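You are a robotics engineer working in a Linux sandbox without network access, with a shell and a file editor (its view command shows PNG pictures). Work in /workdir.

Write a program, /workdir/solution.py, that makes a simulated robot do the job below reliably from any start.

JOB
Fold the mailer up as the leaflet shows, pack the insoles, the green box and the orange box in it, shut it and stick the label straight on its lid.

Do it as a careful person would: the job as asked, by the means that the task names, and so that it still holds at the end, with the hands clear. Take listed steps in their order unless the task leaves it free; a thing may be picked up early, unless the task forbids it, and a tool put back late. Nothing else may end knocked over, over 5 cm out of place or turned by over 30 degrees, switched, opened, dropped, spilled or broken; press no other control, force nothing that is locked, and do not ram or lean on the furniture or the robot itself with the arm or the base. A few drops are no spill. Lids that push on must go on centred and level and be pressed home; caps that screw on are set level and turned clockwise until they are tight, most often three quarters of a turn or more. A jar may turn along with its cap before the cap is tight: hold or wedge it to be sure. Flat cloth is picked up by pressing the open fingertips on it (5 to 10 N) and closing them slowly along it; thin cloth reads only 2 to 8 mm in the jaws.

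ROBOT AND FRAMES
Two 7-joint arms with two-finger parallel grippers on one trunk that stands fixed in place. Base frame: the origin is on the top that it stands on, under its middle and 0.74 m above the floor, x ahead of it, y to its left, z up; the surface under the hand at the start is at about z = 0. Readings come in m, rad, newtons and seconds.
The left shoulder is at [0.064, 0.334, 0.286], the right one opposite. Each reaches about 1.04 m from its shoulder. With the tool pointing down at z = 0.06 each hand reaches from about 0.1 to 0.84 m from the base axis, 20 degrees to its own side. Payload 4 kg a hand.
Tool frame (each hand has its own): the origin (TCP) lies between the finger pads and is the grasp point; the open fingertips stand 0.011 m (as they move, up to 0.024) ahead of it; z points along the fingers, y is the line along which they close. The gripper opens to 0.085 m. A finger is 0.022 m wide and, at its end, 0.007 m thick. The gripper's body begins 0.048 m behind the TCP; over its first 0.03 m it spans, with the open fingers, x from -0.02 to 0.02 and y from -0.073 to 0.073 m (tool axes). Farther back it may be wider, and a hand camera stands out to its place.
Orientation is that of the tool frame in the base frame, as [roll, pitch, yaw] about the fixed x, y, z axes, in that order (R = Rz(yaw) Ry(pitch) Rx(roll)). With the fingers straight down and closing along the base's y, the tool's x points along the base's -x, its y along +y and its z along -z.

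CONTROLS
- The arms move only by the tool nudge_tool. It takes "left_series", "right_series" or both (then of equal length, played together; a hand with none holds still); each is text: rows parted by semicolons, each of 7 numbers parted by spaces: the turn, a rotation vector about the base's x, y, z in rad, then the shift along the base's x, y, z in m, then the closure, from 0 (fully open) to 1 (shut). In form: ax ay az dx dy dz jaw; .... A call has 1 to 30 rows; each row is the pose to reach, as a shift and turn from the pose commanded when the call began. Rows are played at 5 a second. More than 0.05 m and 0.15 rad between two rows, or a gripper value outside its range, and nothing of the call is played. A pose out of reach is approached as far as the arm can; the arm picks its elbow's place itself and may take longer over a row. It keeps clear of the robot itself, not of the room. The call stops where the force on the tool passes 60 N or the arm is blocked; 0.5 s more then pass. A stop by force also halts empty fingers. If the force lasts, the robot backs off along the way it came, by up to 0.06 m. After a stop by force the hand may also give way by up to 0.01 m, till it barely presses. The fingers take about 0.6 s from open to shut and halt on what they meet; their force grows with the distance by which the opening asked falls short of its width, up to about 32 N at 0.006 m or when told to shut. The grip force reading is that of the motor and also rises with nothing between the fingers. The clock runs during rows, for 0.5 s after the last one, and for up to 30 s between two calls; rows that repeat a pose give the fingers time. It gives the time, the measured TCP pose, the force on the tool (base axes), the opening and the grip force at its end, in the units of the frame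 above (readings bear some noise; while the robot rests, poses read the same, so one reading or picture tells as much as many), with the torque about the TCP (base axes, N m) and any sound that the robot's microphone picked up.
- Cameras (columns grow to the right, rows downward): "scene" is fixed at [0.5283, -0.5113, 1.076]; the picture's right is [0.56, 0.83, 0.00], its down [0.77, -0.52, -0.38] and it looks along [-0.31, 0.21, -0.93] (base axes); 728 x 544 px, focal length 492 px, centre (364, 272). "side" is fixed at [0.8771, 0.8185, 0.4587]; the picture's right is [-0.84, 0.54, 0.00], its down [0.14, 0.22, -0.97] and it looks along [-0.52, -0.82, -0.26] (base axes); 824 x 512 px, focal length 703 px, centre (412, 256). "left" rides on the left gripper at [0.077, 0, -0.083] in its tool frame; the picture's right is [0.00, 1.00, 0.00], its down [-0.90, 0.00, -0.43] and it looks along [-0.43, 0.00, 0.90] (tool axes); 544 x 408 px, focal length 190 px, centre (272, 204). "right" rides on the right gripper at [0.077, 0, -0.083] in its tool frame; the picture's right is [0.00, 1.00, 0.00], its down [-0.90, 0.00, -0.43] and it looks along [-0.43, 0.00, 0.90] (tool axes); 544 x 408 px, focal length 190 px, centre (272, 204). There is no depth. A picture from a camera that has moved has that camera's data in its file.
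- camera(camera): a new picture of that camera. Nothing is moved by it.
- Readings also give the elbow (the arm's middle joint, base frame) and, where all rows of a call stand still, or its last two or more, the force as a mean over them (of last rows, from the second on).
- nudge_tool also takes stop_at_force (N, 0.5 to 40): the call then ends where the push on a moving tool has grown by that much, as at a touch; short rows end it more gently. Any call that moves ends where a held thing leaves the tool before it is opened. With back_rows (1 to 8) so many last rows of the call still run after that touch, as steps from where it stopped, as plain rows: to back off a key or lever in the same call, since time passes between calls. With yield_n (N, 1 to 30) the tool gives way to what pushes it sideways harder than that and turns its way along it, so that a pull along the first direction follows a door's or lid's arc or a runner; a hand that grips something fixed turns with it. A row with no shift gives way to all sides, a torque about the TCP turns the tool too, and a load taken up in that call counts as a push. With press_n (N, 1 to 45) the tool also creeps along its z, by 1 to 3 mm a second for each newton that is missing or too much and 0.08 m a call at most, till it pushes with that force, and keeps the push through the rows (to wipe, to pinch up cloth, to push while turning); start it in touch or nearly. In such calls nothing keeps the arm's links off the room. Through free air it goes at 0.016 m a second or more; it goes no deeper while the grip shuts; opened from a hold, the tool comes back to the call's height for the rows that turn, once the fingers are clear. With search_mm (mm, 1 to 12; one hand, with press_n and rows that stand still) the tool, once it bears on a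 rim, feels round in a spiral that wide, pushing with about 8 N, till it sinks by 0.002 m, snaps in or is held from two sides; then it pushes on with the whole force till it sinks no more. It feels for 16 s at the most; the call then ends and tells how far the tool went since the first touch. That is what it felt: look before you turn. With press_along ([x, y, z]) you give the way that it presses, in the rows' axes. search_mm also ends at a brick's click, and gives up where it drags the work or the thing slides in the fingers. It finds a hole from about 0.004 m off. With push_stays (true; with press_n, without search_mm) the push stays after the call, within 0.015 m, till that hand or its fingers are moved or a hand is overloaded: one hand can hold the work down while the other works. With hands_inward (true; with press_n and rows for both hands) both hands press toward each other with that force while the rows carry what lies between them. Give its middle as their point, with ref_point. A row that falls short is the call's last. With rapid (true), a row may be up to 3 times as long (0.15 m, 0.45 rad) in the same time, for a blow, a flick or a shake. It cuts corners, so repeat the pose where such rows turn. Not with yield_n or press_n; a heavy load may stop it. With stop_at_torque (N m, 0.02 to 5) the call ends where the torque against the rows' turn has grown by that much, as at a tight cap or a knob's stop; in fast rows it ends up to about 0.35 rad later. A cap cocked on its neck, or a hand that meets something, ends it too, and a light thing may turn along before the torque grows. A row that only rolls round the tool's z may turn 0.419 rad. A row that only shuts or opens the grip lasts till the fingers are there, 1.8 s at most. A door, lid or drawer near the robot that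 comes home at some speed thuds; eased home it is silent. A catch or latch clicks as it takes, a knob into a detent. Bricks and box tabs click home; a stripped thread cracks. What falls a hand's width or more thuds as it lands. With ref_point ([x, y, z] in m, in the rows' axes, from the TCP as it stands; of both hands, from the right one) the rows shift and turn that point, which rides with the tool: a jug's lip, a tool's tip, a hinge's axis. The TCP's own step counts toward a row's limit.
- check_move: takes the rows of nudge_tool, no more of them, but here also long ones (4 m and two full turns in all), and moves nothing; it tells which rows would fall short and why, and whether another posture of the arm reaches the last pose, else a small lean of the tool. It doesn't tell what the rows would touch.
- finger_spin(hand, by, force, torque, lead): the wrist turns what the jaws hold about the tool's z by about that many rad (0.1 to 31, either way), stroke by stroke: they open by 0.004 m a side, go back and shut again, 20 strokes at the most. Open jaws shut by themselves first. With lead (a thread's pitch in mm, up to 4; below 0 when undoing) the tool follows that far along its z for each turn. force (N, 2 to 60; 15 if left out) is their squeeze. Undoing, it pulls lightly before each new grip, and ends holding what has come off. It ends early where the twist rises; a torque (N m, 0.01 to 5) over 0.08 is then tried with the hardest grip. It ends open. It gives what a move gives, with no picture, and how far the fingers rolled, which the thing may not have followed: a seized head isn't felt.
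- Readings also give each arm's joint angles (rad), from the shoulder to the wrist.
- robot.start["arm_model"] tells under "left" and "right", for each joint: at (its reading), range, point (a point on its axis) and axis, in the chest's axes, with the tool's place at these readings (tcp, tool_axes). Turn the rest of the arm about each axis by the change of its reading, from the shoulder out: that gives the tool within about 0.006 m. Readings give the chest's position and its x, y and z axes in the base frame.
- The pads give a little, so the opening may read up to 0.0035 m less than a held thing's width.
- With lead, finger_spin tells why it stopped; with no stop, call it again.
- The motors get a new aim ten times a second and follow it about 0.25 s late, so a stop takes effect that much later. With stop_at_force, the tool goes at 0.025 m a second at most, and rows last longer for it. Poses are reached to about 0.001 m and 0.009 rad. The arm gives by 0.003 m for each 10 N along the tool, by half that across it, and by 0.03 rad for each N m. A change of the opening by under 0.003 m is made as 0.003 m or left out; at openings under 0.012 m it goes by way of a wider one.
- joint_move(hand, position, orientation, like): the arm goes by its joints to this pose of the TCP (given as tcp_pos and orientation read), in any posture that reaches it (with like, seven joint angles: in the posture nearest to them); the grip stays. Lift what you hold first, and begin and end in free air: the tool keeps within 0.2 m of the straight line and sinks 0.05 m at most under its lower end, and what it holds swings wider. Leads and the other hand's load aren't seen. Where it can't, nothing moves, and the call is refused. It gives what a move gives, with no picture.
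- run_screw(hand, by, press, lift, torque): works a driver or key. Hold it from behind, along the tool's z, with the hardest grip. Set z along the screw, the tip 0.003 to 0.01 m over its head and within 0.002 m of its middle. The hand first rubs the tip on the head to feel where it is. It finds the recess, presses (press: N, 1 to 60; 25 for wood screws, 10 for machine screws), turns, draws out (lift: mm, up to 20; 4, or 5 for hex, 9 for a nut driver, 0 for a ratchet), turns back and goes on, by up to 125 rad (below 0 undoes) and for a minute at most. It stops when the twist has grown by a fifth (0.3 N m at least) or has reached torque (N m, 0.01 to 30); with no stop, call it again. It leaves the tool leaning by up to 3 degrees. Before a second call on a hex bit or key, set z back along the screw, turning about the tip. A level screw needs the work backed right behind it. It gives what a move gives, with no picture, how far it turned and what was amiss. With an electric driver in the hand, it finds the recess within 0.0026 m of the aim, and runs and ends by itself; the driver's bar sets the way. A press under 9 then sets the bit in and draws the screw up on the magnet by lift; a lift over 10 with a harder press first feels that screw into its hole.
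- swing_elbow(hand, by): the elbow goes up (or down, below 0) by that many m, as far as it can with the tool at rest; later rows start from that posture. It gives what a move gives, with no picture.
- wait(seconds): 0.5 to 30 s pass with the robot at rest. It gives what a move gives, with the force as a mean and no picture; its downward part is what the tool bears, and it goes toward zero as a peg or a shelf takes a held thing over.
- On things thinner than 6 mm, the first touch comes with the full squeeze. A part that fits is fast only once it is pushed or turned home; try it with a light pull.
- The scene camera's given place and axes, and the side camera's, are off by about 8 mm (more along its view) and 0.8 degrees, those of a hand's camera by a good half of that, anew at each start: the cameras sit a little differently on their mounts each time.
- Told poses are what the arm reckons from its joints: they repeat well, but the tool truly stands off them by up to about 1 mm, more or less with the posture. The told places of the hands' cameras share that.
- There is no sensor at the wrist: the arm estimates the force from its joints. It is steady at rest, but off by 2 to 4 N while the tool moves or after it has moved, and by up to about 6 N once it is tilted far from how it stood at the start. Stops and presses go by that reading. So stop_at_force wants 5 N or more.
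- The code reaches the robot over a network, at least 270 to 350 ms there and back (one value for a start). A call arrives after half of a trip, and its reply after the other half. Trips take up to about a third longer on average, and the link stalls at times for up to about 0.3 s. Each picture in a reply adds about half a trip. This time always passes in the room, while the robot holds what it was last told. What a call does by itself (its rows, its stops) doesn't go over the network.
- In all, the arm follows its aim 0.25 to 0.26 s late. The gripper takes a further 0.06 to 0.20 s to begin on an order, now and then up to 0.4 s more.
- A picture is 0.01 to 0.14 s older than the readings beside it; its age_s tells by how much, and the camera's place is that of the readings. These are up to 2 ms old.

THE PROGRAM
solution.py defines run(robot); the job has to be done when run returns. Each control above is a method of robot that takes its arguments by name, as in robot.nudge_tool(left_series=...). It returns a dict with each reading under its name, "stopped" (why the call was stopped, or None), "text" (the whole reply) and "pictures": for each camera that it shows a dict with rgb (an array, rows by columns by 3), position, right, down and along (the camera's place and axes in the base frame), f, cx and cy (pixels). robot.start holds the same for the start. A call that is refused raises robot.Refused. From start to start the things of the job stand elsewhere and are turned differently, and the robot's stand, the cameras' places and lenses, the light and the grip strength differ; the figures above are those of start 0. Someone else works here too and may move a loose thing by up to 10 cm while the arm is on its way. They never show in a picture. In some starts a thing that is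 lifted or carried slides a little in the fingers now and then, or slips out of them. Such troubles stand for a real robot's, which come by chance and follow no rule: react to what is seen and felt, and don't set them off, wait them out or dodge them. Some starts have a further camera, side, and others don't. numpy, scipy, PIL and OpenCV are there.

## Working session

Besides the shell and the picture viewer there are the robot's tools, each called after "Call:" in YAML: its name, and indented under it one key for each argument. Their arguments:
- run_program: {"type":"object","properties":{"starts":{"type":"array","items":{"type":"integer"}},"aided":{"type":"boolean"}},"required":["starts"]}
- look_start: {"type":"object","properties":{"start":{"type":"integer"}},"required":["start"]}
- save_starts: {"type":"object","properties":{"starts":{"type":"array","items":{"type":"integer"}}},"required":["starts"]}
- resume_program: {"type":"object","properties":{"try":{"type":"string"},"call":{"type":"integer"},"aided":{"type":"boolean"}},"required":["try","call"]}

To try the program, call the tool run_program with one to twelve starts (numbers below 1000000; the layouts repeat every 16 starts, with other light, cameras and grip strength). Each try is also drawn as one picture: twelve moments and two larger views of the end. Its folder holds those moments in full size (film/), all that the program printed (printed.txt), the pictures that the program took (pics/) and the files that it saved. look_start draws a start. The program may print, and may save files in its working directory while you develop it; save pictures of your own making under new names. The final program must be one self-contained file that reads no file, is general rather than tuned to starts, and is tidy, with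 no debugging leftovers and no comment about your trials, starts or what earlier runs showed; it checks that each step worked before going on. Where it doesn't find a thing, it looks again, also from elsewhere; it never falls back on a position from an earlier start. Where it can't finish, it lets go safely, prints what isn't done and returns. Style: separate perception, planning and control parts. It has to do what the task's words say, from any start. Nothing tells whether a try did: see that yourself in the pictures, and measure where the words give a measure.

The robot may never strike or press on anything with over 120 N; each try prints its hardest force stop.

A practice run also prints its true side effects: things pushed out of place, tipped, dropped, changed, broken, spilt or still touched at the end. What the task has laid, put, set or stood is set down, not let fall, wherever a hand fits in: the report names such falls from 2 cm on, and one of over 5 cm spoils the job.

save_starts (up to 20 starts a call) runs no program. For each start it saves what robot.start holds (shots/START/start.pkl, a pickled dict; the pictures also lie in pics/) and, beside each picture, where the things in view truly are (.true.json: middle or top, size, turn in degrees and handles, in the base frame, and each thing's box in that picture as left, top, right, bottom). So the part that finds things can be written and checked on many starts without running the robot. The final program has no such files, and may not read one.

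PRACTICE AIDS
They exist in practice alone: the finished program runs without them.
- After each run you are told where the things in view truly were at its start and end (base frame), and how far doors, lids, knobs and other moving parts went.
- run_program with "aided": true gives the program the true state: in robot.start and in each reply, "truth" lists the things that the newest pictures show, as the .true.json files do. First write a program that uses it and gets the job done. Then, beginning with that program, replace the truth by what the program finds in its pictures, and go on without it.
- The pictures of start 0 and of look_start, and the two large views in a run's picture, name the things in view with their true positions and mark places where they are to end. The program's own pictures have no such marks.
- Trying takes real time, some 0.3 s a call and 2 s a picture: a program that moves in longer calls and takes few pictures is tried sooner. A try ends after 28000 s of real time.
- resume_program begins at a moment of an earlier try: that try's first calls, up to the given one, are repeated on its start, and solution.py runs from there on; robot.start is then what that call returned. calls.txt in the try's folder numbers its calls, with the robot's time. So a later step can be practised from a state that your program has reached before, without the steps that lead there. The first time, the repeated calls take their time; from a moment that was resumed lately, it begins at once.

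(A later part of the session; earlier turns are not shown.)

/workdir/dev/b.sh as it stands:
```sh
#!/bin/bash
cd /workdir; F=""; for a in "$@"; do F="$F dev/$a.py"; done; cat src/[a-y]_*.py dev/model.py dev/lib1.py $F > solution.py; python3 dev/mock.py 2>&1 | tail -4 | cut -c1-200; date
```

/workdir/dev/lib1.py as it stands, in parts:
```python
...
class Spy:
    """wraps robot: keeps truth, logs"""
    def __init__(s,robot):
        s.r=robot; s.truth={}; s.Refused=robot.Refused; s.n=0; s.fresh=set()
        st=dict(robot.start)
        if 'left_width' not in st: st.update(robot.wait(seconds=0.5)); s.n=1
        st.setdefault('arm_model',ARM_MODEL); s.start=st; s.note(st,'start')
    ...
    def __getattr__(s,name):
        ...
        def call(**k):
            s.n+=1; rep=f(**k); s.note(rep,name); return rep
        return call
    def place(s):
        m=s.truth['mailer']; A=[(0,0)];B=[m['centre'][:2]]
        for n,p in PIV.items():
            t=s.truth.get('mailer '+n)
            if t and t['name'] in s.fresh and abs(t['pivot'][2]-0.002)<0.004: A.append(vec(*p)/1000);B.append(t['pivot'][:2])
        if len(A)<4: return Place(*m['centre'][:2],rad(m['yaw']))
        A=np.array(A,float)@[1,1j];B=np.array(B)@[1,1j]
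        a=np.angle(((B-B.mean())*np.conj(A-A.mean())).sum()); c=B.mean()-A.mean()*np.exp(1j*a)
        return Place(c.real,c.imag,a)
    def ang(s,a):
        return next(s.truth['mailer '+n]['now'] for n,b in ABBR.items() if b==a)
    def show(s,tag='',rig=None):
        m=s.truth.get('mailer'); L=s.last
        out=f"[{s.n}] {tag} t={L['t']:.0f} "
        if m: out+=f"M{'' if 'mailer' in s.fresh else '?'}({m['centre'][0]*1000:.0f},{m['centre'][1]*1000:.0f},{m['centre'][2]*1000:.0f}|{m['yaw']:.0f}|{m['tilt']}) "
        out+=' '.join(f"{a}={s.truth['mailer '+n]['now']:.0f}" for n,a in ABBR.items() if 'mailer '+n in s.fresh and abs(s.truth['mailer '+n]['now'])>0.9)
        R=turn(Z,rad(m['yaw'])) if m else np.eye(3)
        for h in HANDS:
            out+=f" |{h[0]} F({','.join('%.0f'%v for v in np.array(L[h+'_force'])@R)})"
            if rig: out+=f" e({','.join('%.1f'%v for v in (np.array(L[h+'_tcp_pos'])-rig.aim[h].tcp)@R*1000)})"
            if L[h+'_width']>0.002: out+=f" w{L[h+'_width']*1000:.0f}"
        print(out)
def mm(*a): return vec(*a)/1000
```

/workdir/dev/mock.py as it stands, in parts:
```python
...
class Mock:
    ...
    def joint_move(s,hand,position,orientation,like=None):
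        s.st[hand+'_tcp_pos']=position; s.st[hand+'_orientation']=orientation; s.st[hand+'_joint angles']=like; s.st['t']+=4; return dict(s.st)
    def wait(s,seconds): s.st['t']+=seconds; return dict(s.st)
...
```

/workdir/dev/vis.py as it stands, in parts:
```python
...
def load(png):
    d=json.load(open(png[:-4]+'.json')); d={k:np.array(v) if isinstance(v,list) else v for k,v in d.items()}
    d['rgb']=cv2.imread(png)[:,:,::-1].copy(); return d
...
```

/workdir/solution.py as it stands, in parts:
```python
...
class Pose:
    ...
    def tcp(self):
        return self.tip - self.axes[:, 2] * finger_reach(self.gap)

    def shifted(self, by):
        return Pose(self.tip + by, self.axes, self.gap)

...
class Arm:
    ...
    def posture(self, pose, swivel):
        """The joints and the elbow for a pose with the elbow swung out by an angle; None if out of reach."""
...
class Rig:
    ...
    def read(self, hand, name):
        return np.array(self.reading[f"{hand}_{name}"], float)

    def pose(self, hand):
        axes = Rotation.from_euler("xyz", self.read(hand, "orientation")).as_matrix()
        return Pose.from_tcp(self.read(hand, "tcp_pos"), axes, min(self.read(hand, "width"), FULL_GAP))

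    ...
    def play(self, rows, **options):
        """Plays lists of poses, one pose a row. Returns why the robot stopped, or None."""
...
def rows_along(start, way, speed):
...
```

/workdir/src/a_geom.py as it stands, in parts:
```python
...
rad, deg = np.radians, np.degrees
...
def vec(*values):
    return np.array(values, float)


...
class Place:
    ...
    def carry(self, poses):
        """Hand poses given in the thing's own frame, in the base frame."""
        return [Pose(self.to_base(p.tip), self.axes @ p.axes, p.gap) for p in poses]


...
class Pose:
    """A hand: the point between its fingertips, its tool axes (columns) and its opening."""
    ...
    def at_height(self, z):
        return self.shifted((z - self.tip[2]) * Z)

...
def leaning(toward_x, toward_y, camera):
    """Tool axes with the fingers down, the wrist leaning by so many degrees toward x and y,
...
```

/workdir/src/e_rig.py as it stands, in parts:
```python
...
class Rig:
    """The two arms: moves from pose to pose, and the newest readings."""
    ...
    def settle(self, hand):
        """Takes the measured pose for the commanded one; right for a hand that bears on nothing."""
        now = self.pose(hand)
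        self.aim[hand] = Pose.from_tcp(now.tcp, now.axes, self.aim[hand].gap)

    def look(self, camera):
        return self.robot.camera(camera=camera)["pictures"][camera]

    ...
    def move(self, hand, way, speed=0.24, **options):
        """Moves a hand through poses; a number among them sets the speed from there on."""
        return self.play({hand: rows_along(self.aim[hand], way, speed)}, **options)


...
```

Call:
run_program:
  starts: [0]
  aided: true

```text
start 0: the program ran to its end; ended at 42 s after 15 calls; force stops 0; side effects: order box is still touched; picture: runs/012_start0/film.png
truly, at the start (base frame, m): mailer middle [0.221, -0.22, 0.002], turned 96.0 degrees; insoles middle [0.16, -0.588, 0.017], turned -103.0 degrees; mailer inside top [0.217, -0.221, 0.003], turned 96.0 degrees; green box middle [0.081, -0.571, 0.017], turned -103.0 degrees; orange box middle [-0.002, -0.552, 0.017], turned -103.0 degrees; label middle [0.225, 0.164, 0.075], turned 73.0 degrees; work t-shirt middle [-0.052, -0.832, 0.048], its own corners (two of the hem, then the upper outer ends) [[-0.061, -0.738, 0.008], [-0.033, -0.842, 0.006], [-0.181, -0.751, 0.016], [0.007, -0.763, 0.005]], the middle of its top edge [-0.085, -0.942, 0.008], 12% lying open; mailer right front ear middle [0.288, -0.102, 0.002], turned to -0.0 degrees (shut 90.0, open 0.0); laundry tub middle [-0.075, -0.84, 0.043], turned -180.0 degrees; mailer right inner wall middle [0.202, -0.03, 0.002], turned to -0.0 degrees (shut 90.0, open 0.0); mailer right wall top middle [0.206, -0.063, 0.002], turned to -0.0 degrees (shut 90.0, open 0.0); mailer right outer wall middle [0.209, -0.097, 0.002], turned to -0.0 degrees (shut 90.0, open 0.0); mailer front wall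 middle [0.3, -0.212, 0.002], turned to 0.0 degrees (shut 90.0, open 0.0); label feeder middle [0.178, 0.179, 0.038], turned 73.0 degrees; goods board middle [0.086, -0.572, 0.005], turned -103.0 degrees; mailer right back ear middle [0.133, -0.117, 0.002], turned to 0.0 degrees (shut 90.0, open 0.0)
truly, at the end (base frame, m): mailer middle [0.219, -0.222, 0.002], turned 95.0 degrees; insoles middle [0.16, -0.588, 0.017], turned -103.0 degrees; mailer inside top [0.215, -0.222, 0.003], turned 95.0 degrees; green box middle [0.081, -0.571, 0.017], turned -103.0 degrees; orange box middle [-0.002, -0.552, 0.017], turned -103.0 degrees; label middle [0.225, 0.164, 0.075], turned 73.0 degrees; mailer back wall middle [0.14, -0.229, 0.002], turned to 0.1 degrees (shut 90.0, open 0.0); mailer front wall middle [0.298, -0.215, 0.002], turned to -0.0 degrees (shut 90.0, open 0.0); mailer right back ear middle [0.132, -0.118, 0.002], turned to 0.0 degrees (shut 90.0, open 0.0); mailer right outer wall middle [0.208, -0.098, 0.002], turned to 0.2 degrees (shut 90.0, open 0.0); mailer left front ear middle [0.307, -0.326, 0.002], turned to 0.0 degrees (shut 90.0, open 0.0); mailer lid middle [0.062, -0.236, 0.002], turned to -0.0 degrees (shut 90.0, open 0.0); mailer right front ear middle [0.287, -0.104, 0.002], turned to 0.0 degrees (shut 90.0, open 0.0); mailer right wall top middle [0.205, -0.065, 0.002], turned to -0.0 degrees (shut 90.0, open 0.0); mailer left back ear middle [0.151, -0.34, 0.002], turned to 0.0 degrees (shut 90.0, open 0.0); mailer left outer wall middle [0.23, -0.345, 0.002], turned to 0.0 degrees (shut 90.0, open 0.0)
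truly, parts that move: mailer right front ear turns from 90 (shut) to 0 (open) degrees: -0 at the start, -0 to -0 on the way, 0 at the end; mailer right inner wall turns from 90 (shut) to 0 (open) degrees: -0 at the start, -0 to -0 on the way, -0 at the end; mailer right wall top turns from 90 (shut) to 0 (open) degrees: -0 at the start, -0 to -0 on the way, -0 at the end; mailer right outer wall turns from 90 (shut) to 0 (open) degrees: -0 at the start, -0 to 0.2 on the way, 0.2 at the end; mailer front wall turns from 90 (shut) to 0 (open) degrees: 0 at the start, 0 to 0 on the way, -0 at the end; mailer right back ear turns from 90 (shut) to 0 (open) degrees: 0 at the start, 0 to 0 on the way, 0 at the end; mailer back wall turns from 90 (shut) to 0 (open) degrees: -0 at the start, -0 to 0.1 on the way, 0.1 at the end; mailer right lid wing turns from 90 (shut) to 0 (open) degrees: 0 at the start, 0 to 0 on the way, 0 at the end
(0.2211, -0.2201, 95.7 deg)
[1] l t=9 M(221,-220,2|96|0)  |l F(1,0,0) e(0.0,0.0,0.0) w85 |r F(0,0,0) e(0.0,0.0,-0.1) w85
[2] r t=15 M(221,-220,2|96|0)  |l F(1,0,0) e(-0.1,0.0,-0.1) w85 |r F(-2,-0,1) e(0.0,0.0,0.0) w85
[3] near t=17 M(221,-220,2|96|0)  |l F(-1,-0,0) e(0.0,0.0,0.0) |r F(-1,-1,1) e(0.0,0.0,0.0)
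[5] hold t=19 M(221,-221,2|96|0)  |l F(3,0,14) e(-0.7,-0.2,6.6) |r F(-1,-1,1) e(-0.3,-0.2,0.3)
[6] lifted t=23 M(219,-222,2|95|0)  |l F(2,2,14) e(-1.2,1.0,6.8) |r F(-1,-1,-1) e(0.2,-0.6,0.6)
t: 23.0
left_tcp_pos: [0.19, -0.2006, 0.0238]
left_orientation: [2.518, 0.002, 0.096]
left_force: [-2.0, 2.3, 14.3]
left_ft_torque: [-0.07, -0.16, -0.07]
left_width: 0.0
left_finger_force: 25.3
left_joint angles: [0.742, 0.977, -0.754, 2.11, -0.707, -0.552, -0.387]
left_elbow: [0.3199, 0.1012, 0.525]
right_tcp_pos: [0.3237, -0.2348, 0.0622]
right_orientation: [-3.135, -0.002, 0.101]
right_force: [1.4, -0.4, -1.3]
right_ft_torque: [0.24, 0.16, -0.16]
right_width: 0.0
right_finger_force: 26.3
right_joint angles: [0.293, 0.431, -0.052, 2.372, 0.047, 0.335, -0.284]
right_elbow: [0.23, -0.2841, 0.6678]
right joints allow a turn about the tool's z of: [4.014, -4.712]
chest position: [0.0002, 0.0001, 0.2859]
chest axes: [[1.0, 0.0, 0.0001], [0.0, 1.0, -0.0001], [-0.0001, 0.0001, 1.0]]
[8] (-70, 36) t=25 M(219,-222,2|95|0)  |l F(2,2,14) e(-1.2,1.0,6.8) |r F(1,-2,-0) e(-0.7,-0.5,0.5)
[9] (-45, 36) t=26 M(219,-222,2|95|0)  |l F(2,2,14) e(-1.2,1.0,6.8) |r F(-1,-2,2) e(-0.4,-0.6,0.3)
[10] (-25, 36) t=31 M(219,-222,2|95|0)  |l F(2,2,14) e(-1.4,0.9,6.8) |r F(-0,-1,1) e(0.6,-1.3,1.1)
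  TXT 11 right hand out of reach, approached as far as the arm can: row 1 (row 1: joint 4 at its end (1 is at the shoulder); short by 0.007 m and 0.0 rad)
[11] (-12, 31) t=32 M(219,-222,2|95|0)  |l F(2,2,14) e(-1.4,0.9,6.8) |r F(-1,-1,1) e(0.0,0.0,0.0)
[12] held t=37 M(219,-222,2|95|0)  |l F(2,2,14) e(-1.5,0.9,6.8) |r F(-0,-1,1) e(0.0,0.0,-0.1)
[14] rel t=39 M(219,-222,2|95|0)  |l F(2,2,14) e(-1.5,0.9,6.8) |r F(-0,2,-0) e(-0.7,0.0,-0.8)
[15] rest t=42 M(219,-222,2|95|0)  |l F(2,2,14) e(-1.5,0.8,6.8) |r F(-0,2,0) e(-0.7,0.2,-0.7)
```

```bash
cd /workdir && cat > dev/x1.py <<'EOF'

def run(robot):
    s=Spy(robot); rig=Rig(s); M=s.place(); print(M)
    H=Pose(mm(15,10,3),leaning(35,0,-Y)); W=leaning(0,0,-Y)
    C=lambda way:[M.carry([p])[0] if isinstance(p,Pose) else p for p in way]
    rig.move('left',C([H.at_height(0.02),0.04,H.at_height(-0.010)])); s.show('hold',rig)
    for W,half in((leaning(0,0,-Y),11),(leaning(0,0,X),7.5)):
        P=lambda o,z:Pose(mm(15,-109-half+o,z),W)
        M=s.place()
        rig.move('right',C([P(-8,20),0.05,P(-5,4)])); rig.settle('right')
        rig.move('right',C([P(-4,-1)]),0.03); s.show('down',rig)
        for o in(2,8):
            rig.move('right',C([P(o,-1)]),0.02); s.show(('push',o),rig)
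        for z in(2,5,9,15,25):
            rig.move('right',C([P(8+60-np.sqrt(3600-(z+1)**2),z)]),0.02); s.show(('up',z),rig); print(s.ang('F'))
            if s.ang('F')<0.3 and z>3: break
        rig.move('right',C([P(-10,30)]),0.1); s.show('off',rig)
        if s.ang('F')>2: break
EOF
dev/b.sh x0 x1
```

```text
mock ok, t 29
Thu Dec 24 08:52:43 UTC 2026
```

Call:
resume_program:
  try: "012_start0"
  call: 4
  aided: true

```text
start 0: the program ran to its end; ended at 32 s after 11 calls; force stops 0; side effects: order box is still touched; picture: runs/013_start0/film.png
truly, at the start (base frame, m): mailer middle [0.221, -0.22, 0.002], turned 96.0 degrees; insoles middle [0.16, -0.588, 0.017], turned -103.0 degrees; mailer inside top [0.217, -0.221, 0.003], turned 96.0 degrees; green box middle [0.081, -0.571, 0.017], turned -103.0 degrees; orange box middle [-0.002, -0.552, 0.017], turned -103.0 degrees; label middle [0.225, 0.164, 0.075], turned 73.0 degrees; work t-shirt middle [-0.052, -0.832, 0.048], its own corners (two of the hem, then the upper outer ends) [[-0.061, -0.738, 0.008], [-0.033, -0.842, 0.006], [-0.181, -0.751, 0.016], [0.007, -0.763, 0.005]], the middle of its top edge [-0.085, -0.942, 0.008], 12% lying open; mailer right front ear middle [0.288, -0.102, 0.002], turned to -0.0 degrees (shut 90.0, open 0.0); laundry tub middle [-0.075, -0.84, 0.043], turned -180.0 degrees; mailer right inner wall middle [0.202, -0.03, 0.002], turned to -0.0 degrees (shut 90.0, open 0.0); mailer right wall top middle [0.206, -0.063, 0.002], turned to -0.0 degrees (shut 90.0, open 0.0); mailer right outer wall middle [0.209, -0.097, 0.002], turned to -0.0 degrees (shut 90.0, open 0.0); mailer front wall middle [0.3, -0.212, 0.002], turned to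 0.0 degrees (shut 90.0, open 0.0); label feeder middle [0.178, 0.179, 0.038], turned 73.0 degrees; goods board middle [0.086, -0.572, 0.005], turned -103.0 degrees; mailer right back ear middle [0.133, -0.117, 0.002], turned to 0.0 degrees (shut 90.0, open 0.0)
truly, at the end (base frame, m): mailer middle [0.22, -0.222, 0.002], turned 96.0 degrees; insoles middle [0.16, -0.588, 0.017], turned -103.0 degrees; mailer inside top [0.216, -0.222, 0.003], turned 96.0 degrees; green box middle [0.081, -0.571, 0.017], turned -103.0 degrees; orange box middle [-0.002, -0.552, 0.017], turned -103.0 degrees; label middle [0.225, 0.164, 0.075], turned 73.0 degrees; mailer front wall middle [0.299, -0.214, 0.005], turned to 6.5 degrees (shut 90.0, open 0.0); mailer back wall middle [0.141, -0.23, 0.002], turned to 0.0 degrees (shut 90.0, open 0.0); mailer right outer wall middle [0.208, -0.098, 0.002], turned to 0.0 degrees (shut 90.0, open 0.0); mailer right back ear middle [0.131, -0.119, 0.002], turned to 0.0 degrees (shut 90.0, open 0.0); mailer right front ear middle [0.286, -0.103, 0.005], turned to 0.0 degrees (shut 90.0, open 0.0); mailer right wall top middle [0.204, -0.064, 0.002], turned to -0.0 degrees (shut 90.0, open 0.0); mailer left front ear middle [0.309, -0.324, 0.005], turned to 0.0 degrees (shut 90.0, open 0.0); mailer lid middle [0.064, -0.237, 0.002], turned to -0.0 degrees (shut 90.0, open 0.0); mailer left outer wall middle [0.233, -0.345, 0.002], turned to 0.0 degrees (shut 90.0, open 0.0); mailer left back ear middle [0.154, -0.34, 0.002], turned to 0.0 degrees (shut 90.0, open 0.0)
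truly, parts that move: mailer right front ear turns from 90 (shut) to 0 (open) degrees: -0 at the start, -0 to -0 on the way, 0 at the end; mailer right inner wall turns from 90 (shut) to 0 (open) degrees: -0 at the start, -0 to -0 on the way, -0 at the end; mailer right wall top turns from 90 (shut) to 0 (open) degrees: -0 at the start, -0 to -0 on the way, -0 at the end; mailer right outer wall turns from 90 (shut) to 0 (open) degrees: -0 at the start, -0 to -0 on the way, 0 at the end; mailer front wall turns from 90 (shut) to 0 (open) degrees: 0 at the start, 0 to 25.3 on the way, 6.5 at the end; mailer right back ear turns from 90 (shut) to 0 (open) degrees: 0 at the start, 0 to 0 on the way, 0 at the end; mailer back wall turns from 90 (shut) to 0 (open) degrees: -0 at the start, -0 to -0 on the way, 0 at the end; mailer right lid wing turns from 90 (shut) to 0 (open) degrees: 0 at the start, 0 to 0 on the way, 0 at the end
(0.2211, -0.2201, 95.6 deg)
[1] hold t=20 M(221,-221,2|96|0)  |l F(8,1,27) e(-0.8,-0.1,13.9) |r F(-1,-1,1) e(-0.2,-0.1,0.2)
[3] down t=22 M(221,-221,2|96|0)  |l F(8,1,27) e(-0.9,-0.1,13.9) |r F(-1,0,4) e(0.0,-0.0,1.0)
[4] ('push', 2) t=23 M(221,-221,2|96|0)  |l F(7,1,27) e(-0.9,-0.1,13.9) |r F(-2,-4,2) e(-0.3,-2.4,1.0)
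[5] ('push', 8) t=24 M(221,-221,2|96|0)  |l F(7,1,27) e(-1.0,0.2,13.9) |r F(-5,-12,0) e(-0.3,-7.7,1.3)
[6] ('up', 2) t=26 M(221,-221,2|96|0) F=2 |l F(7,1,27) e(-1.1,0.2,13.9) |r F(-3,-11,-1) e(-0.0,-7.9,0.2)
2.1
[7] ('up', 5) t=27 M(221,-221,2|96|0) F=6 |l F(7,2,27) e(-1.1,0.5,14.1) |r F(-4,-11,-2) e(0.1,-7.5,0.8)
5.5
[8] ('up', 9) t=28 M(221,-221,2|96|0) F=9 |l F(7,2,27) e(-1.1,0.5,14.1) |r F(-3,-11,-2) e(-0.1,-7.4,0.5)
8.9
[9] ('up', 15) t=29 M(220,-221,2|96|0) F=14 |l F(7,2,26) e(-1.1,0.8,14.1) |r F(-3,-12,-2) e(-0.1,-7.2,0.3)
14.5
[10] ('up', 25) t=30 M(220,-221,2|96|0) F=25 |l F(7,2,26) e(-1.2,0.9,14.1) |r F(-4,-12,-1) e(-0.2,-7.5,1.1)
25.3
[11] off t=32 M(220,-222,2|96|0) F=6 |l F(7,2,26) e(-1.2,0.9,14.1) |r F(-1,1,-1) e(0.2,0.4,-0.4)
```

```bash
cd /workdir && cat > dev/lay.py <<'EOF'
import json,numpy as np,cv2
def things(n):
    T={}
    for c in('scene','side','left','right'):
        for t in json.load(open(f'/workdir/shots/{n}/pics/000_{c}.true.json'))['things']: T[t['name']]=t
    return T
if __name__=='__main__':
  W=np.full((4*300,4*400,3),255,np.uint8)
  half=[(90,-109),(109,-106),(134,-91),(134,-52),(154,-50),(219,-43),(219,43),(154,50),(134,52),(134,91),(109,106),(82,112),(118,131),(133,151),(133,180),(82,197),(77,259)]
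  out=np.array(half+[(-x,y) for x,y in half[::-1]])/1000
  for n in range(16):
    T=things(n); f=lambda k:(f"{T[k]['centre'][0]:.3f},{T[k]['centre'][1]:.3f},{T[k]['yaw']:.0f}" if k in T else '-')
    print(n,'M',f('mailer'),'feeder',f('label feeder'),'label',f('label'),'board',f('goods board'),[k for k in T if not any(w in k for w in('mailer','label','box','insoles','board'))])
    px=lambda P:np.int32(np.c_[n%4*400+230+P[:,1]*250,n//4*300+110+P[:,0]*250])
    for k,t in T.items():
        if 'size' in t and 'centre' in t:
            a=np.radians(t['yaw']); R=np.array([[np.cos(a),-np.sin(a)],[np.sin(a),np.cos(a)]])
            P=(out if k=='mailer' else np.array([[1,1],[1,-1],[-1,-1],[-1,1]])*np.array(t['size'][:2])/2)@R.T+t['centre'][:2]
            cv2.polylines(W,[px(P)],True,(0,0,200) if k=='mailer' else (0,0,0))
    for c in((.06,.33),(.06,-.33),(0,0)): cv2.circle(W,tuple(px(np.array([c]))[0]),12,(200,0,0))
    cv2.putText(W,str(n),(n%4*400+5,n//4*300+20),0,0.6,(0,0,0))
  cv2.imwrite('v/a.png',W)
EOF
python3 dev/lay.py
```

```text
0 M 0.221,-0.220,96 feeder 0.178,0.179,73 label 0.225,0.164,73 board 0.086,-0.572,-103 ['work t-shirt', 'laundry tub']
1 M 0.157,-0.172,106 feeder - label 0.107,0.163,62 board 0.173,-0.553,-173 ['work t-shirt', 'laundry tub']
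2 M 0.194,-0.166,98 feeder - label 0.150,0.129,86 board 0.205,-0.623,180 ['work t-shirt', 'laundry tub']
3 M 0.228,-0.204,115 feeder - label 0.202,0.146,61 board 0.218,-0.636,1 ['work t-shirt', 'laundry tub']
4 M 0.222,-0.276,87 feeder - label 0.204,0.139,88 board 0.157,-0.601,68 ['work t-shirt', 'laundry tub']
5 M 0.187,-0.134,55 feeder 0.150,0.147,88 label 0.200,0.146,88 board 0.231,-0.558,-14 []
6 M 0.216,-0.170,72 feeder 0.202,0.170,103 label 0.250,0.181,103 board 0.242,-0.535,-180 []
7 M 0.197,-0.252,80 feeder - label 0.187,0.048,81 board 0.072,-0.626,96 ['work t-shirt', 'laundry tub']
8 M 0.103,0.165,-75 feeder 0.197,-0.105,-65 label 0.152,-0.126,-65 board - ['work t-shirt']
9 M 0.208,-0.274,117 feeder - label 0.201,0.096,104 board 0.170,-0.620,92 ['work t-shirt', 'laundry tub']
10 M 0.211,-0.173,65 feeder - label 0.179,0.145,99 board - []
11 M 0.221,-0.190,127 feeder - label 0.228,0.147,83 board 0.127,-0.569,78 ['work t-shirt', 'laundry tub']
12 M 0.223,-0.235,81 feeder - label 0.194,0.050,75 board 0.240,-0.639,-177 ['work t-shirt']
13 M 0.214,-0.193,73 feeder - label 0.189,0.149,75 board 0.201,-0.645,178 ['work t-shirt', 'laundry tub']
14 M 0.222,-0.173,75 feeder 0.131,0.096,105 label 0.179,0.109,105 board 0.151,-0.587,94 ['work t-shirt']
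15 M 0.152,-0.175,79 feeder - label 0.108,0.165,115 board 0.067,-0.571,87 ['work t-shirt', 'laundry tub']
```

View /workdir/v/a.png

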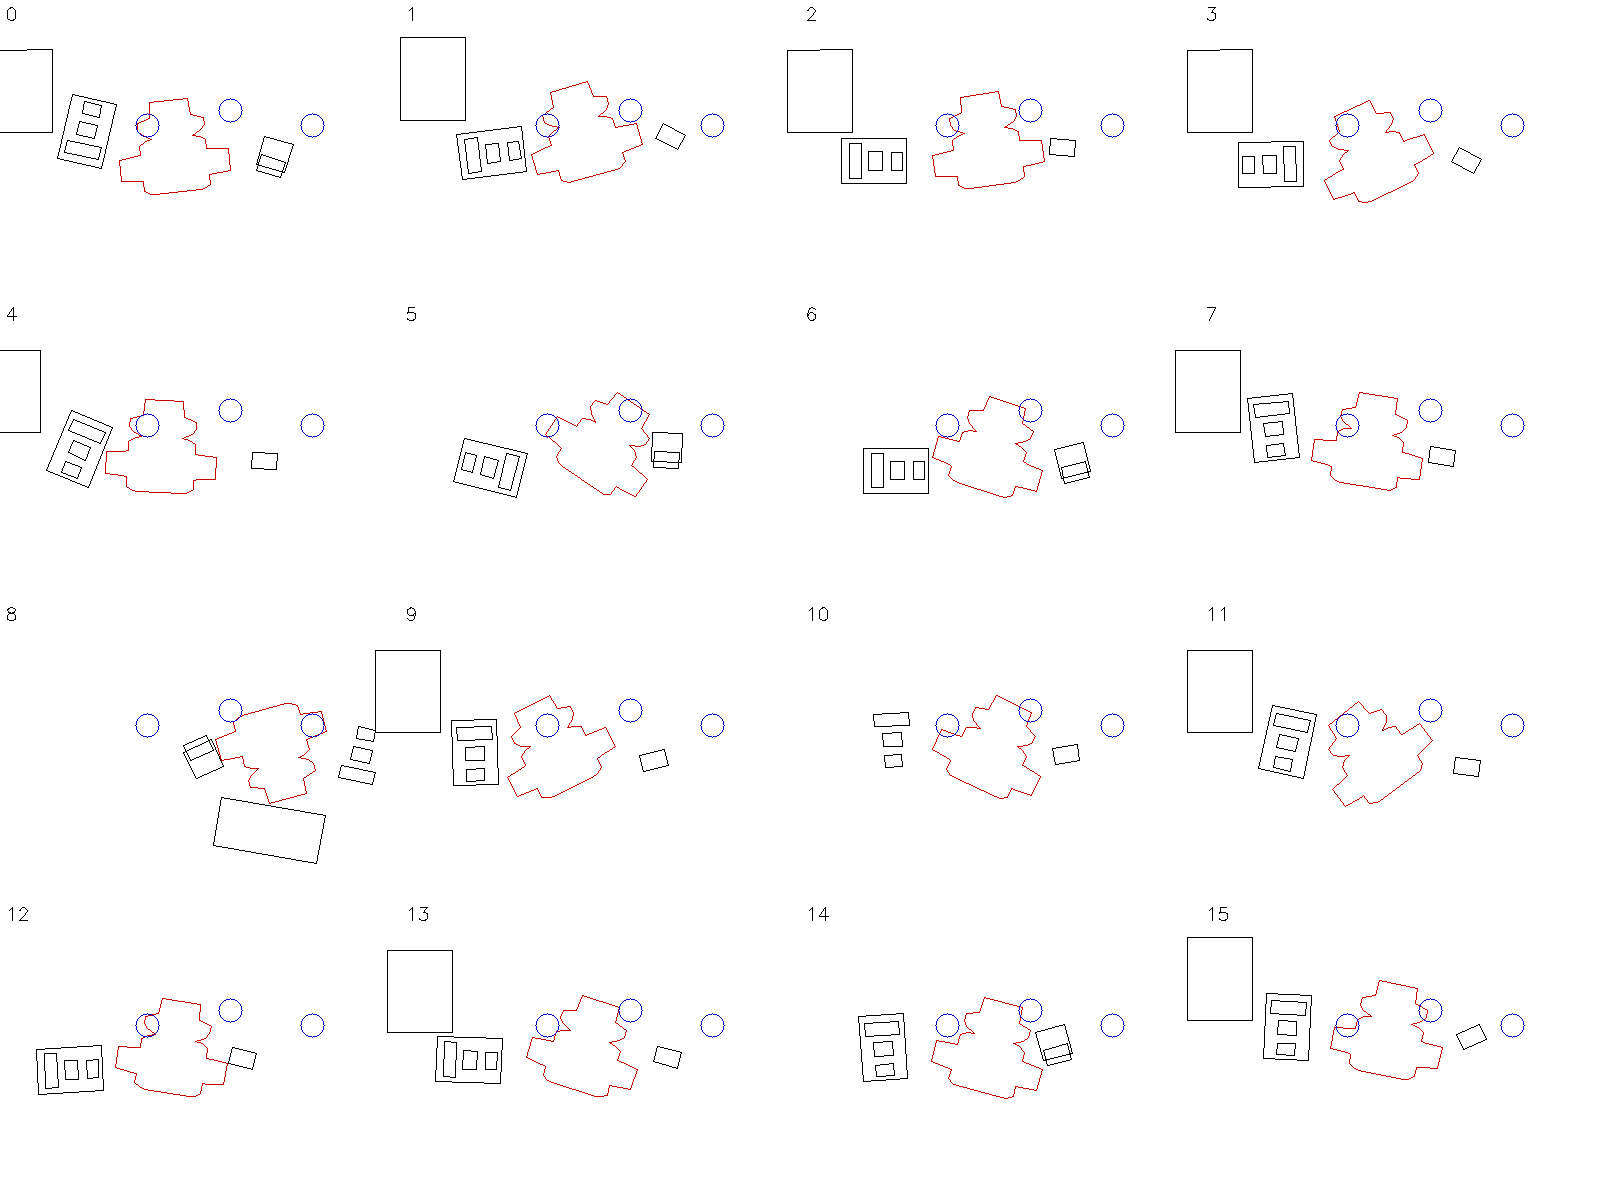

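```bash
cd /workdir && tail -4 runs/013_start0/calls.txt | cut -c1-100; cat > dev/x1.py <<'EOF'

def run(robot):
    s=Spy(robot); rig=Rig(s); M=s.place(); print(M)
    C=lambda way:[M.carry([p])[0] if isinstance(p,Pose) else p for p in way]
    W=leaning(-5,-35,-Y); W0=leaning(0,0,-Y)
    def arc(a,r=45):
        n=vec(0,-np.sin(rad(a)),-np.cos(rad(a)))
        return Pose(mm(15,-49-r*np.cos(rad(a)),1.5+r*np.sin(rad(a)))+n*0.0015+W[:,0]*0.011*np.sign(W[:,0]@n),W)
    rig.move('right',C([Pose(mm(15,-107,25),W0),Pose(mm(15,-99,37),W0),Pose(mm(15,-85,40),leaning(0,-15,-Y)),arc(90),arc(110),arc(130)]),0.05); s.show(130,rig)
    rig.move('right',C([arc(150,52)]),0.05); s.show(150,rig)
    rig.move('right',C([arc(165,52)]),0.05); s.show(165,rig)
    rig.move('right',C([arc(176,52)]),0.05); s.show(176,rig)
    rig.look('side')
    back=[arc(150,52),arc(120),arc(90),arc(70)]
    rig.move('right',C(back),0.1); s.show('rest',rig)
    for T in (6,25):
        rig.move('right',C(back[::-1]+[arc(176,52)]),0.1); rig.wait(T)
        rig.move('right',C(back),0.1); s.show(('rest',T),rig)
    rig.move('right',C([Pose(mm(15,-70,85),W),Pose(mm(-20,-5,80),leaning(-5,-25,-Y)),Pose(mm(-20,-10,52),leaning(-5,-25,-Y))]),0.1)
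    for y,z in((-50,52),(-62,48),(-75,38)):
        rig.move('right',C([Pose(mm(-20,y,z),leaning(-5,-25,-Y))]),0.1); rig.wait(3); s.show('pulled',rig)
        rig.move('right',C([Pose(mm(-20,-10,52),leaning(-5,-25,-Y))]),0.1); s.show('rest',rig)
EOF
dev/b.sh x0 x1
```

```text
12 27.8 s nudge_tool
13 29.1 s nudge_tool
14 30.5 s nudge_tool
15 31.8 s nudge_tool
mock ok, t 87
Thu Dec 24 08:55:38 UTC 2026
```

Call:
resume_program:
  try: "013_start0"
  call: 14
  aided: true

```text
start 0: the program ran to its end; ended at 106 s after 22 calls; force stops 0; side effects: order box is still touched; picture: runs/014_start0/film.png
truly, at the start (base frame, m): mailer middle [0.221, -0.22, 0.002], turned 96.0 degrees; insoles middle [0.16, -0.588, 0.017], turned -103.0 degrees; mailer inside top [0.217, -0.221, 0.003], turned 96.0 degrees; green box middle [0.081, -0.571, 0.017], turned -103.0 degrees; orange box middle [-0.002, -0.552, 0.017], turned -103.0 degrees; label middle [0.225, 0.164, 0.075], turned 73.0 degrees; work t-shirt middle [-0.052, -0.832, 0.048], its own corners (two of the hem, then the upper outer ends) [[-0.061, -0.738, 0.008], [-0.033, -0.842, 0.006], [-0.181, -0.751, 0.016], [0.007, -0.763, 0.005]], the middle of its top edge [-0.085, -0.942, 0.008], 12% lying open; mailer right front ear middle [0.288, -0.102, 0.002], turned to -0.0 degrees (shut 90.0, open 0.0); laundry tub middle [-0.075, -0.84, 0.043], turned -180.0 degrees; mailer right inner wall middle [0.202, -0.03, 0.002], turned to -0.0 degrees (shut 90.0, open 0.0); mailer right wall top middle [0.206, -0.063, 0.002], turned to -0.0 degrees (shut 90.0, open 0.0); mailer right outer wall middle [0.209, -0.097, 0.002], turned to -0.0 degrees (shut 90.0, open 0.0); mailer front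 wall middle [0.3, -0.212, 0.002], turned to 0.0 degrees (shut 90.0, open 0.0); label feeder middle [0.178, 0.179, 0.038], turned 73.0 degrees; goods board middle [0.086, -0.572, 0.005], turned -103.0 degrees; mailer right back ear middle [0.133, -0.117, 0.002], turned to 0.0 degrees (shut 90.0, open 0.0)
truly, at the end (base frame, m): mailer middle [0.215, -0.222, 0.002], turned 96.0 degrees; insoles middle [0.16, -0.588, 0.017], turned -103.0 degrees; mailer inside top [0.211, -0.222, 0.003], turned 96.0 degrees; green box middle [0.081, -0.571, 0.017], turned -103.0 degrees; orange box middle [-0.002, -0.552, 0.017], turned -103.0 degrees; label middle [0.225, 0.164, 0.075], turned 73.0 degrees; mailer back wall middle [0.136, -0.23, 0.002], turned to 0.1 degrees (shut 90.0, open 0.0); mailer front wall middle [0.294, -0.214, 0.005], turned to 6.8 degrees (shut 90.0, open 0.0); mailer right outer wall middle [0.202, -0.099, 0.002], turned to 0.4 degrees (shut 90.0, open 0.0); mailer right back ear middle [0.126, -0.12, 0.002], turned to 0.2 degrees (shut 90.0, open 0.0); mailer right front ear middle [0.281, -0.103, 0.005], turned to 0.0 degrees (shut 90.0, open 0.0); mailer left outer wall middle [0.228, -0.345, 0.002], turned to 0.4 degrees (shut 90.0, open 0.0); mailer left front ear middle [0.304, -0.325, 0.005], turned to -0.0 degrees (shut 90.0, open 0.0); mailer right wall top middle [0.199, -0.065, 0.002], turned to -0.1 degrees (shut 90.0, open 0.0); mailer left back ear middle [0.149, -0.341, 0.002], turned to 0.0 degrees (shut 90.0, open 0.0); mailer lid middle [0.059, -0.239, 0.002], turned to -0.1 degrees (shut 90.0, open 0.0)
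truly, parts that move: mailer right front ear turns from 90 (shut) to 0 (open) degrees: -0 at the start, -0 to -0 on the way, 0 at the end; mailer right inner wall turns from 90 (shut) to 0 (open) degrees: -0 at the start, -0 to -0 on the way, -0 at the end; mailer right wall top turns from 90 (shut) to 0 (open) degrees: -0 at the start, -0.1 to -0 on the way, -0.1 at the end; mailer right outer wall turns from 90 (shut) to 0 (open) degrees: -0 at the start, -0 to 0.4 on the way, 0.4 at the end; mailer front wall turns from 90 (shut) to 0 (open) degrees: 0 at the start, 0 to 25.3 on the way, 6.8 at the end; mailer right back ear turns from 90 (shut) to 0 (open) degrees: 0 at the start, 0 to 0.2 on the way, 0.2 at the end; mailer back wall turns from 90 (shut) to 0 (open) degrees: -0 at the start, -0 to 0.2 on the way, 0.1 at the end; mailer right lid wing turns from 90 (shut) to 0 (open) degrees: 0 at the start, 0 to 0 on the way, 0 at the end
(0.2201, -0.2215, 95.7 deg)
[1] 130 t=34 M(218,-222,2|96|0) F=7 |l F(6,3,26) e(-0.3,0.2,-0.1) |r F(-2,-4,2) e(-0.6,6.6,-0.5)
[2] 150 t=35 M(217,-222,2|96|0) F=7 |l F(6,3,26) e(-0.4,1.0,-0.1) |r F(-2,-16,-2) e(-0.3,-0.6,-2.7)
[3] 165 t=37 M(217,-222,2|96|0) F=7 |l F(7,4,26) e(-0.1,1.5,-0.3) |r F(-10,-16,21) e(-3.4,-1.9,5.6)
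[4] 176 t=38 M(217,-222,1|96|0) F=7 |l F(7,4,26) e(-0.1,1.5,-0.4) |r F(-12,-19,48) e(-3.8,-3.9,15.1)
[6] rest t=41 M(217,-222,2|96|0) F=7 |l F(6,4,27) e(-0.4,1.4,-0.1) |r F(-0,2,3) e(-0.6,7.8,-1.6)
[9] ('rest', 6) t=52 M(216,-222,2|96|0) F=7 |l F(7,4,28) e(-0.3,2.1,-0.1) |r F(-1,1,1) e(-0.0,7.9,-1.1)
[12] ('rest', 25) t=83 M(215,-221,2|96|0) F=7 |l F(8,5,28) e(0.8,4.0,-0.1) |r F(-1,2,1) e(-0.5,7.1,-1.5)
[15] pulled t=91 M(215,-222,2|96|0) F=7 |l F(7,5,28) e(0.3,3.7,-0.1) |r F(-0,1,2) e(0.1,8.0,-1.6)
[16] rest t=92 M(215,-222,2|96|0) F=7 |l F(7,5,28) e(0.3,3.6,-0.1) |r F(-1,-0,1) e(-0.1,7.1,-0.8)
[18] pulled t=98 M(215,-222,2|96|0) F=7 |l F(6,5,28) e(0.1,3.4,-0.1) |r F(-1,1,2) e(-0.2,7.7,-1.4)
[19] rest t=99 M(215,-222,2|96|0) F=7 |l F(6,5,28) e(-0.1,3.3,-0.1) |r F(-0,-1,2) e(0.2,8.1,-1.9)
[21] pulled t=104 M(215,-222,2|96|0) F=7 |l F(6,4,27) e(-0.3,2.9,-0.1) |r F(-0,2,1) e(-0.2,7.5,-1.0)
[22] rest t=106 M(215,-222,2|96|0) F=7 |l F(6,4,27) e(-0.3,2.8,-0.1) |r F(0,-2,1) e(0.3,7.7,-1.6)
```

```bash
cd /workdir && python3 - <<'EOF'
s=open('dev/lib1.py').read()
s=s.replace("s.n=0; s.fresh=set()","s.n=RESUME_N; s.fresh=set(); s.rig=None; s.extra=lambda:None; s.states={}; s.state=pickle.loads(RESUME) if RESUME else None")
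s=s.replace("st.update(robot.wait(seconds=0.5)); s.n=1","st.update(robot.wait(seconds=0.5)); s.n+=1")
s=s.replace("s.n+=1; rep=f(**k)","s.save(); s.n+=1; rep=f(**k)")
s=s.replace("    def place(s):","""    def attach(s,rig):
        s.rig=rig
        if s.state:
            rig.aim={h:Pose(*a) for h,a in s.state['aim'].items()}
            s.truth={**s.state['truth'],**s.truth}
        return rig
    def save(s):
        if s.rig:
            with open('states.pkl','ab') as f: pickle.dump((s.n,dict(aim={h:(a.tip,a.axes,a.gap) for h,a in s.rig.aim.items()},truth=s.truth,extra=s.extra())),f)
    def place(s):""")
s=s.replace("def show(s,tag='',rig=None):","def show(s,tag='',rig=None):\n        rig=s.rig; s.save()")
open('dev/lib1.py','w').write(s)
EOF
cat > dev/b.py <<'EOF'
import sys,glob,pickle,subprocess,os
os.chdir('/workdir'); out=''.join(open(f).read() for f in sorted(glob.glob('src/[a-y]_*.py')))+open('dev/model.py').read()
res='RESUME_N=0; RESUME=None\n'; tail=''; st='0'
for a in sys.argv[1:]:
    if a[0]=='@':
        r,n=a[1:].split(':'); d=glob.glob(f'runs/{r}*' if '_' not in r else f'runs/{r}')[0]; S={}; st=str(int(d.split('start')[1])%16)
        with open(d+'/states.pkl','rb') as f:
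            try:
                while 1: k,v=pickle.load(f); S[k]=v
            except EOFError: pass
        res=f'RESUME_N={n}; RESUME={pickle.dumps(S[int(n)])!r}\n'
    elif '=' in a: tail+=a+'\n'
    else: tail+=open(f'dev/{a}.py').read()
open('solution.py','w').write(out+res+open('dev/lib1.py').read()+tail)
os.system(f'python3 dev/mock.py {st} 2>&1 | tail -12 | cut -c1-200; date')
EOF
cat > dev/x0.py <<'EOF'

def jump(rig,h,pose,swivel=0):
    q=rig.arms[h].posture(pose,swivel)[0]
    rig.reading=rig.robot.joint_move(hand=h,position=pose.tcp.tolist(),orientation=Rotation.from_matrix(pose.axes).as_euler('xyz').tolist(),like=q.tolist())
    rig.settle(h)
def both(rig,**ways):
    r=rig.play({h:rows_along(rig.aim[h],w,0.24) for h,w in ways.items()})
    for h in ways: rig.settle(h)
def lift_way(hinge,out,length,axes,half,over,upto=40,step=5,z0=-0.001):
    way=[0.1,Pose(hinge+out*(length+half+0.006)+0.01*Z,axes),0.03,Pose(hinge+out*(length+half+0.004)+z0*Z,axes)]
    for a in np.arange(0,upto+0.1,step):
        way.append(Pose(hinge+out*((length-over)*np.cos(rad(a))+half)+Z*(z0+(length-over)*np.sin(rad(a))),axes))
        if a==0: way.append(way[-1])
    return way
EOF
cat > dev/x1.py <<'EOF'

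def run(robot):
    s=Spy(robot); rig=s.attach(Rig(s)); M=s.place(); print(M)
    C=lambda way:[M.carry([p])[0] if isinstance(p,Pose) else p for p in way]
    H=Pose(mm(15,28,3),leaning(35,0,-Y)); W=leaning(-5,-35,-Y); W0=leaning(0,0,-Y)
    rig.move('left',C([H.at_height(0.02),0.04,H.at_height(0.005),H.at_height(-0.010).shifted(mm(4,0,0))])); s.show('hold')
    M=s.place()
    rig.move('right',C(lift_way(mm(20,-49,0),-Y,0.060,W0,0.011,0.008,60))); s.show('lifted')
    rig.move('right',C([Pose(mm(20,-105,65),W0),Pose(mm(20,-135,30),W0)]),0.1); s.show('off')
    if s.ang('F')<12: return
    def arc(a,r=45):
        n=vec(0,-np.sin(rad(a)),-np.cos(rad(a)))
        return Pose(mm(-25,-49-r*np.cos(rad(a)),1.5+r*np.sin(rad(a)))+n*0.0015+W[:,0]*0.011*np.sign(W[:,0]@n),W)
    rig.move('right',C([Pose(mm(-25,-130,8),leaning(0,-20,-Y)),0.06,Pose(mm(-25,-110,10),leaning(0,-20,-Y)),Pose(mm(-25,-95,22),leaning(0,-20,-Y)),arc(60),arc(90),arc(110),arc(130)])); s.show(130)
    if s.ang('F')<90: return
    rig.move('right',C([arc(150,52)]),0.05); s.show(150,rig)
    rig.move('right',C([arc(165,52)]),0.05); s.show(165,rig)
    rig.move('right',C([arc(176,52)]),0.05); s.show(176,rig)
    rig.look('side')
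    back=[arc(150,52),arc(120),arc(90),arc(70)]
    rig.move('right',C(back),0.1); s.show('rest',rig)
    for T in (6,20):
        rig.move('right',C(back[::-1]+[arc(176,52)]),0.1); rig.wait(T)
        rig.move('right',C(back),0.1); s.show(('rest',T),rig)
    rig.move('right',C([Pose(mm(-25,-70,85),W),Pose(mm(-25,-5,80),leaning(-5,-25,-Y)),Pose(mm(-25,-10,52),leaning(-5,-25,-Y))]),0.1)
    for y,z in((-50,52),(-62,48),(-75,38)):
        rig.move('right',C([Pose(mm(-25,y,z),leaning(-5,-25,-Y))]),0.1); rig.wait(3); s.show('pulled',rig)
        rig.move('right',C([Pose(mm(-25,-10,52),leaning(-5,-25,-Y))]),0.1); s.show('rest',rig)
EOF
python3 dev/b.py x0 x1 RESUME_N=4
```

```text
mock ok, t 20
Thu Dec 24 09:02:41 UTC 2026
```

Call:
resume_program:
  try: "012_start0"
  call: 4
  aided: true

```text
start 0: the program ran to its end; ended at 98 s after 25 calls; force stops 0; side effects: order box is still touched; picture: runs/015_start0/film.png
truly, at the start (base frame, m): mailer middle [0.221, -0.22, 0.002], turned 96.0 degrees; insoles middle [0.16, -0.588, 0.017], turned -103.0 degrees; mailer inside top [0.217, -0.221, 0.003], turned 96.0 degrees; green box middle [0.081, -0.571, 0.017], turned -103.0 degrees; orange box middle [-0.002, -0.552, 0.017], turned -103.0 degrees; label middle [0.225, 0.164, 0.075], turned 73.0 degrees; work t-shirt middle [-0.052, -0.832, 0.048], its own corners (two of the hem, then the upper outer ends) [[-0.061, -0.738, 0.008], [-0.033, -0.842, 0.006], [-0.181, -0.751, 0.016], [0.007, -0.763, 0.005]], the middle of its top edge [-0.085, -0.942, 0.008], 12% lying open; mailer right front ear middle [0.288, -0.102, 0.002], turned to -0.0 degrees (shut 90.0, open 0.0); laundry tub middle [-0.075, -0.84, 0.043], turned -180.0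 degrees; mailer right inner wall middle [0.202, -0.03, 0.002], turned to -0.0 degrees (shut 90.0, open 0.0); mailer right wall top middle [0.206, -0.063, 0.002], turned to -0.0 degrees (shut 90.0, open 0.0); mailer right outer wall middle [0.209, -0.097, 0.002], turned to -0.0 degrees (shut 90.0, open 0.0); mailer front wall middle [0.3, -0.212, 0.002], turned to 0.0 degrees (shut 90.0, open 0.0); label feeder middle [0.178, 0.179, 0.038], turned 73.0 degrees; goods board middle [0.086, -0.572, 0.005], turned -103.0 degrees; mailer right back ear middle [0.133, -0.117, 0.002], turned to 0.0 degrees (shut 90.0, open 0.0)
truly, at the end (base frame, m): mailer middle [0.227, -0.221, 0.002], turned 96.0 degrees; insoles middle [0.16, -0.588, 0.017], turned -103.0 degrees; mailer inside top [0.223, -0.221, 0.003], turned 96.0 degrees; green box middle [0.081, -0.571, 0.017], turned -103.0 degrees; orange box middle [-0.002, -0.552, 0.017], turned -103.0 degrees; label middle [0.225, 0.164, 0.075], turned 73.0 degrees; mailer back wall middle [0.148, -0.229, 0.002], turned to 0.3 degrees (shut 90.0, open 0.0); mailer front wall middle [0.286, -0.215, 0.03], turned to 70.2 degrees (shut 90.0, open 0.0); mailer right back ear middle [0.138, -0.118, 0.002], turned to 0.1 degrees (shut 90.0, open 0.0); mailer right outer wall middle [0.214, -0.098, 0.002], turned to 0.7 degrees (shut 90.0, open 0.0); mailer left front ear middle [0.303, -0.324, 0.027], turned to -18.3 degrees (shut 90.0, open 0.0); mailer right front ear middle [0.28, -0.105, 0.027], turned to -18.2 degrees (shut 90.0, open 0.0); mailer left outer wall middle [0.239, -0.344, 0.002], turned to 0.7 degrees (shut 90.0, open 0.0); mailer right wall top middle [0.211, -0.064, 0.002], turned to -0.0 degrees (shut 90.0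, open 0.0); mailer lid middle [0.07, -0.237, 0.002], turned to -0.0 degrees (shut 90.0, open 0.0); mailer left back ear middle [0.16, -0.34, 0.002], turned to 0.1 degrees (shut 90.0, open 0.0)
truly, parts that move: mailer right front ear turns from 90 (shut) to 0 (open) degrees: -0 at the start, -78.9 to -0 on the way, -18.2 at the end; mailer right inner wall turns from 90 (shut) to 0 (open) degrees: -0 at the start, -0 to -0 on the way, -0 at the end; mailer right wall top turns from 90 (shut) to 0 (open) degrees: -0 at the start, -0 to -0 on the way, -0 at the end; mailer right outer wall turns from 90 (shut) to 0 (open) degrees: -0 at the start, -0 to 0.7 on the way, 0.7 at the end; mailer front wall turns from 90 (shut) to 0 (open) degrees: 0 at the start, 0 to 161.7 on the way, 70.2 at the end; mailer right back ear turns from 90 (shut) to 0 (open) degrees: 0 at the start, 0 to 0.1 on the way, 0.1 at the end; mailer back wall turns from 90 (shut) to 0 (open) degrees: -0 at the start, -0 to 2.3 on the way, 0.3 at the end; mailer right lid wing turns from 90 (shut) to 0 (open) degrees: 0 at the start, 0 to 0 on the way, 0 at the end
(0.2211, -0.2201, 95.6 deg)
[5] hold t=20 M(221,-220,2|96|0)  |l F(2,-0,25) e(-3.9,-0.1,13.9) |r F(-1,-1,1) e(-0.2,-0.1,0.2)
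[6] lifted t=24 M(220,-220,2|96|0) F=53 |l F(2,1,24) e(-3.8,1.0,14.0) |r F(-3,-13,9) e(0.6,-9.4,4.9)
[7] off t=26 M(220,-220,2|96|0) F=23 |l F(2,1,24) e(-3.8,1.0,14.0) |r F(-1,-0,2) e(-0.2,-0.8,-0.3)
[8] 130 t=30 M(220,-220,2|96|0) F=125 |l F(2,1,25) e(-3.9,1.0,14.0) |r F(-1,-5,0) e(-0.1,-1.9,1.3)
[9] 150 t=32 M(218,-221,2|95|0) F=142 Ef+=-14 Ef-=-14 |l F(1,2,25) e(-4.1,1.6,13.9) |r F(-0,-10,4) e(0.1,-6.5,2.1)
[10] 165 t=33 M(218,-221,2|95|0) F=150 Ef+=-35 Ef-=-35 |l F(1,2,24) e(-4.1,1.6,13.9) |r F(-1,-11,24) e(0.0,-7.3,8.8)
[11] 176 t=34 M(218,-221,2|95|0) F=162 Ef+=-78 Ef-=-78 |l F(1,2,24) e(-4.1,1.6,13.9) |r F(-2,-8,29) e(-0.0,-5.0,10.0)
[13] rest t=37 M(218,-221,2|95|0) F=87 Ef+=-39 Ef-=-39 |l F(1,2,24) e(-4.1,1.6,13.9) |r F(-0,2,1) e(0.2,-0.4,0.4)
[16] ('rest', 6) t=49 M(218,-221,2|95|0) F=96 Ef+=-45 Ef-=-45 |l F(1,2,25) e(-4.1,1.6,13.9) |r F(-1,0,2) e(0.1,-0.5,-0.5)
[19] ('rest', 20) t=75 M(218,-221,2|95|0) F=97 Ef+=-45 Ef-=-45 |l F(1,2,25) e(-4.1,1.7,13.9) |r F(-1,2,2) e(0.1,-0.3,0.1)
[22] pulled t=82 M(219,-221,3|95|2) F=70 B=2 Ef+=-44 Ef-=-44 |l F(2,1,26) e(-4.3,0.8,15.1) |r F(-1,7,9) e(-0.7,2.7,2.7)
[23] rest t=84 M(219,-221,2|95|0) F=80 Ef+=-44 Ef-=-43 |l F(1,1,24) e(-4.2,0.4,14.0) |r F(-1,-2,2) e(-0.1,-0.8,0.4)
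[25] pulled t=89 M(224,-221,3|95|2) F=61 B=2 Ef+=-23 Ef-=-23 |l F(1,-3,25) e(-5.2,-3.7,14.7) |r F(-1,6,2) e(-0.1,2.3,-0.2)
[26] rest t=90 M(224,-221,2|95|0) F=78 Ef+=-35 Ef-=-35 |l F(1,-3,23) e(-5.1,-3.9,14.0) |r F(-0,-1,1) e(-0.1,-0.5,0.3)
[28] pulled t=96 M(227,-221,2|96|0) F=44 Ef+=-6 Ef-=-6 |l F(1,-5,23) e(-5.4,-6.1,13.9) |r F(-1,3,2) e(-0.5,-0.3,0.4)
[29] rest t=98 M(227,-221,2|96|0) F=70 Ef+=-18 Ef-=-18 |l F(1,-5,23) e(-5.4,-6.1,13.9) |r F(0,-1,1) e(-0.2,-0.5,0.5)
```

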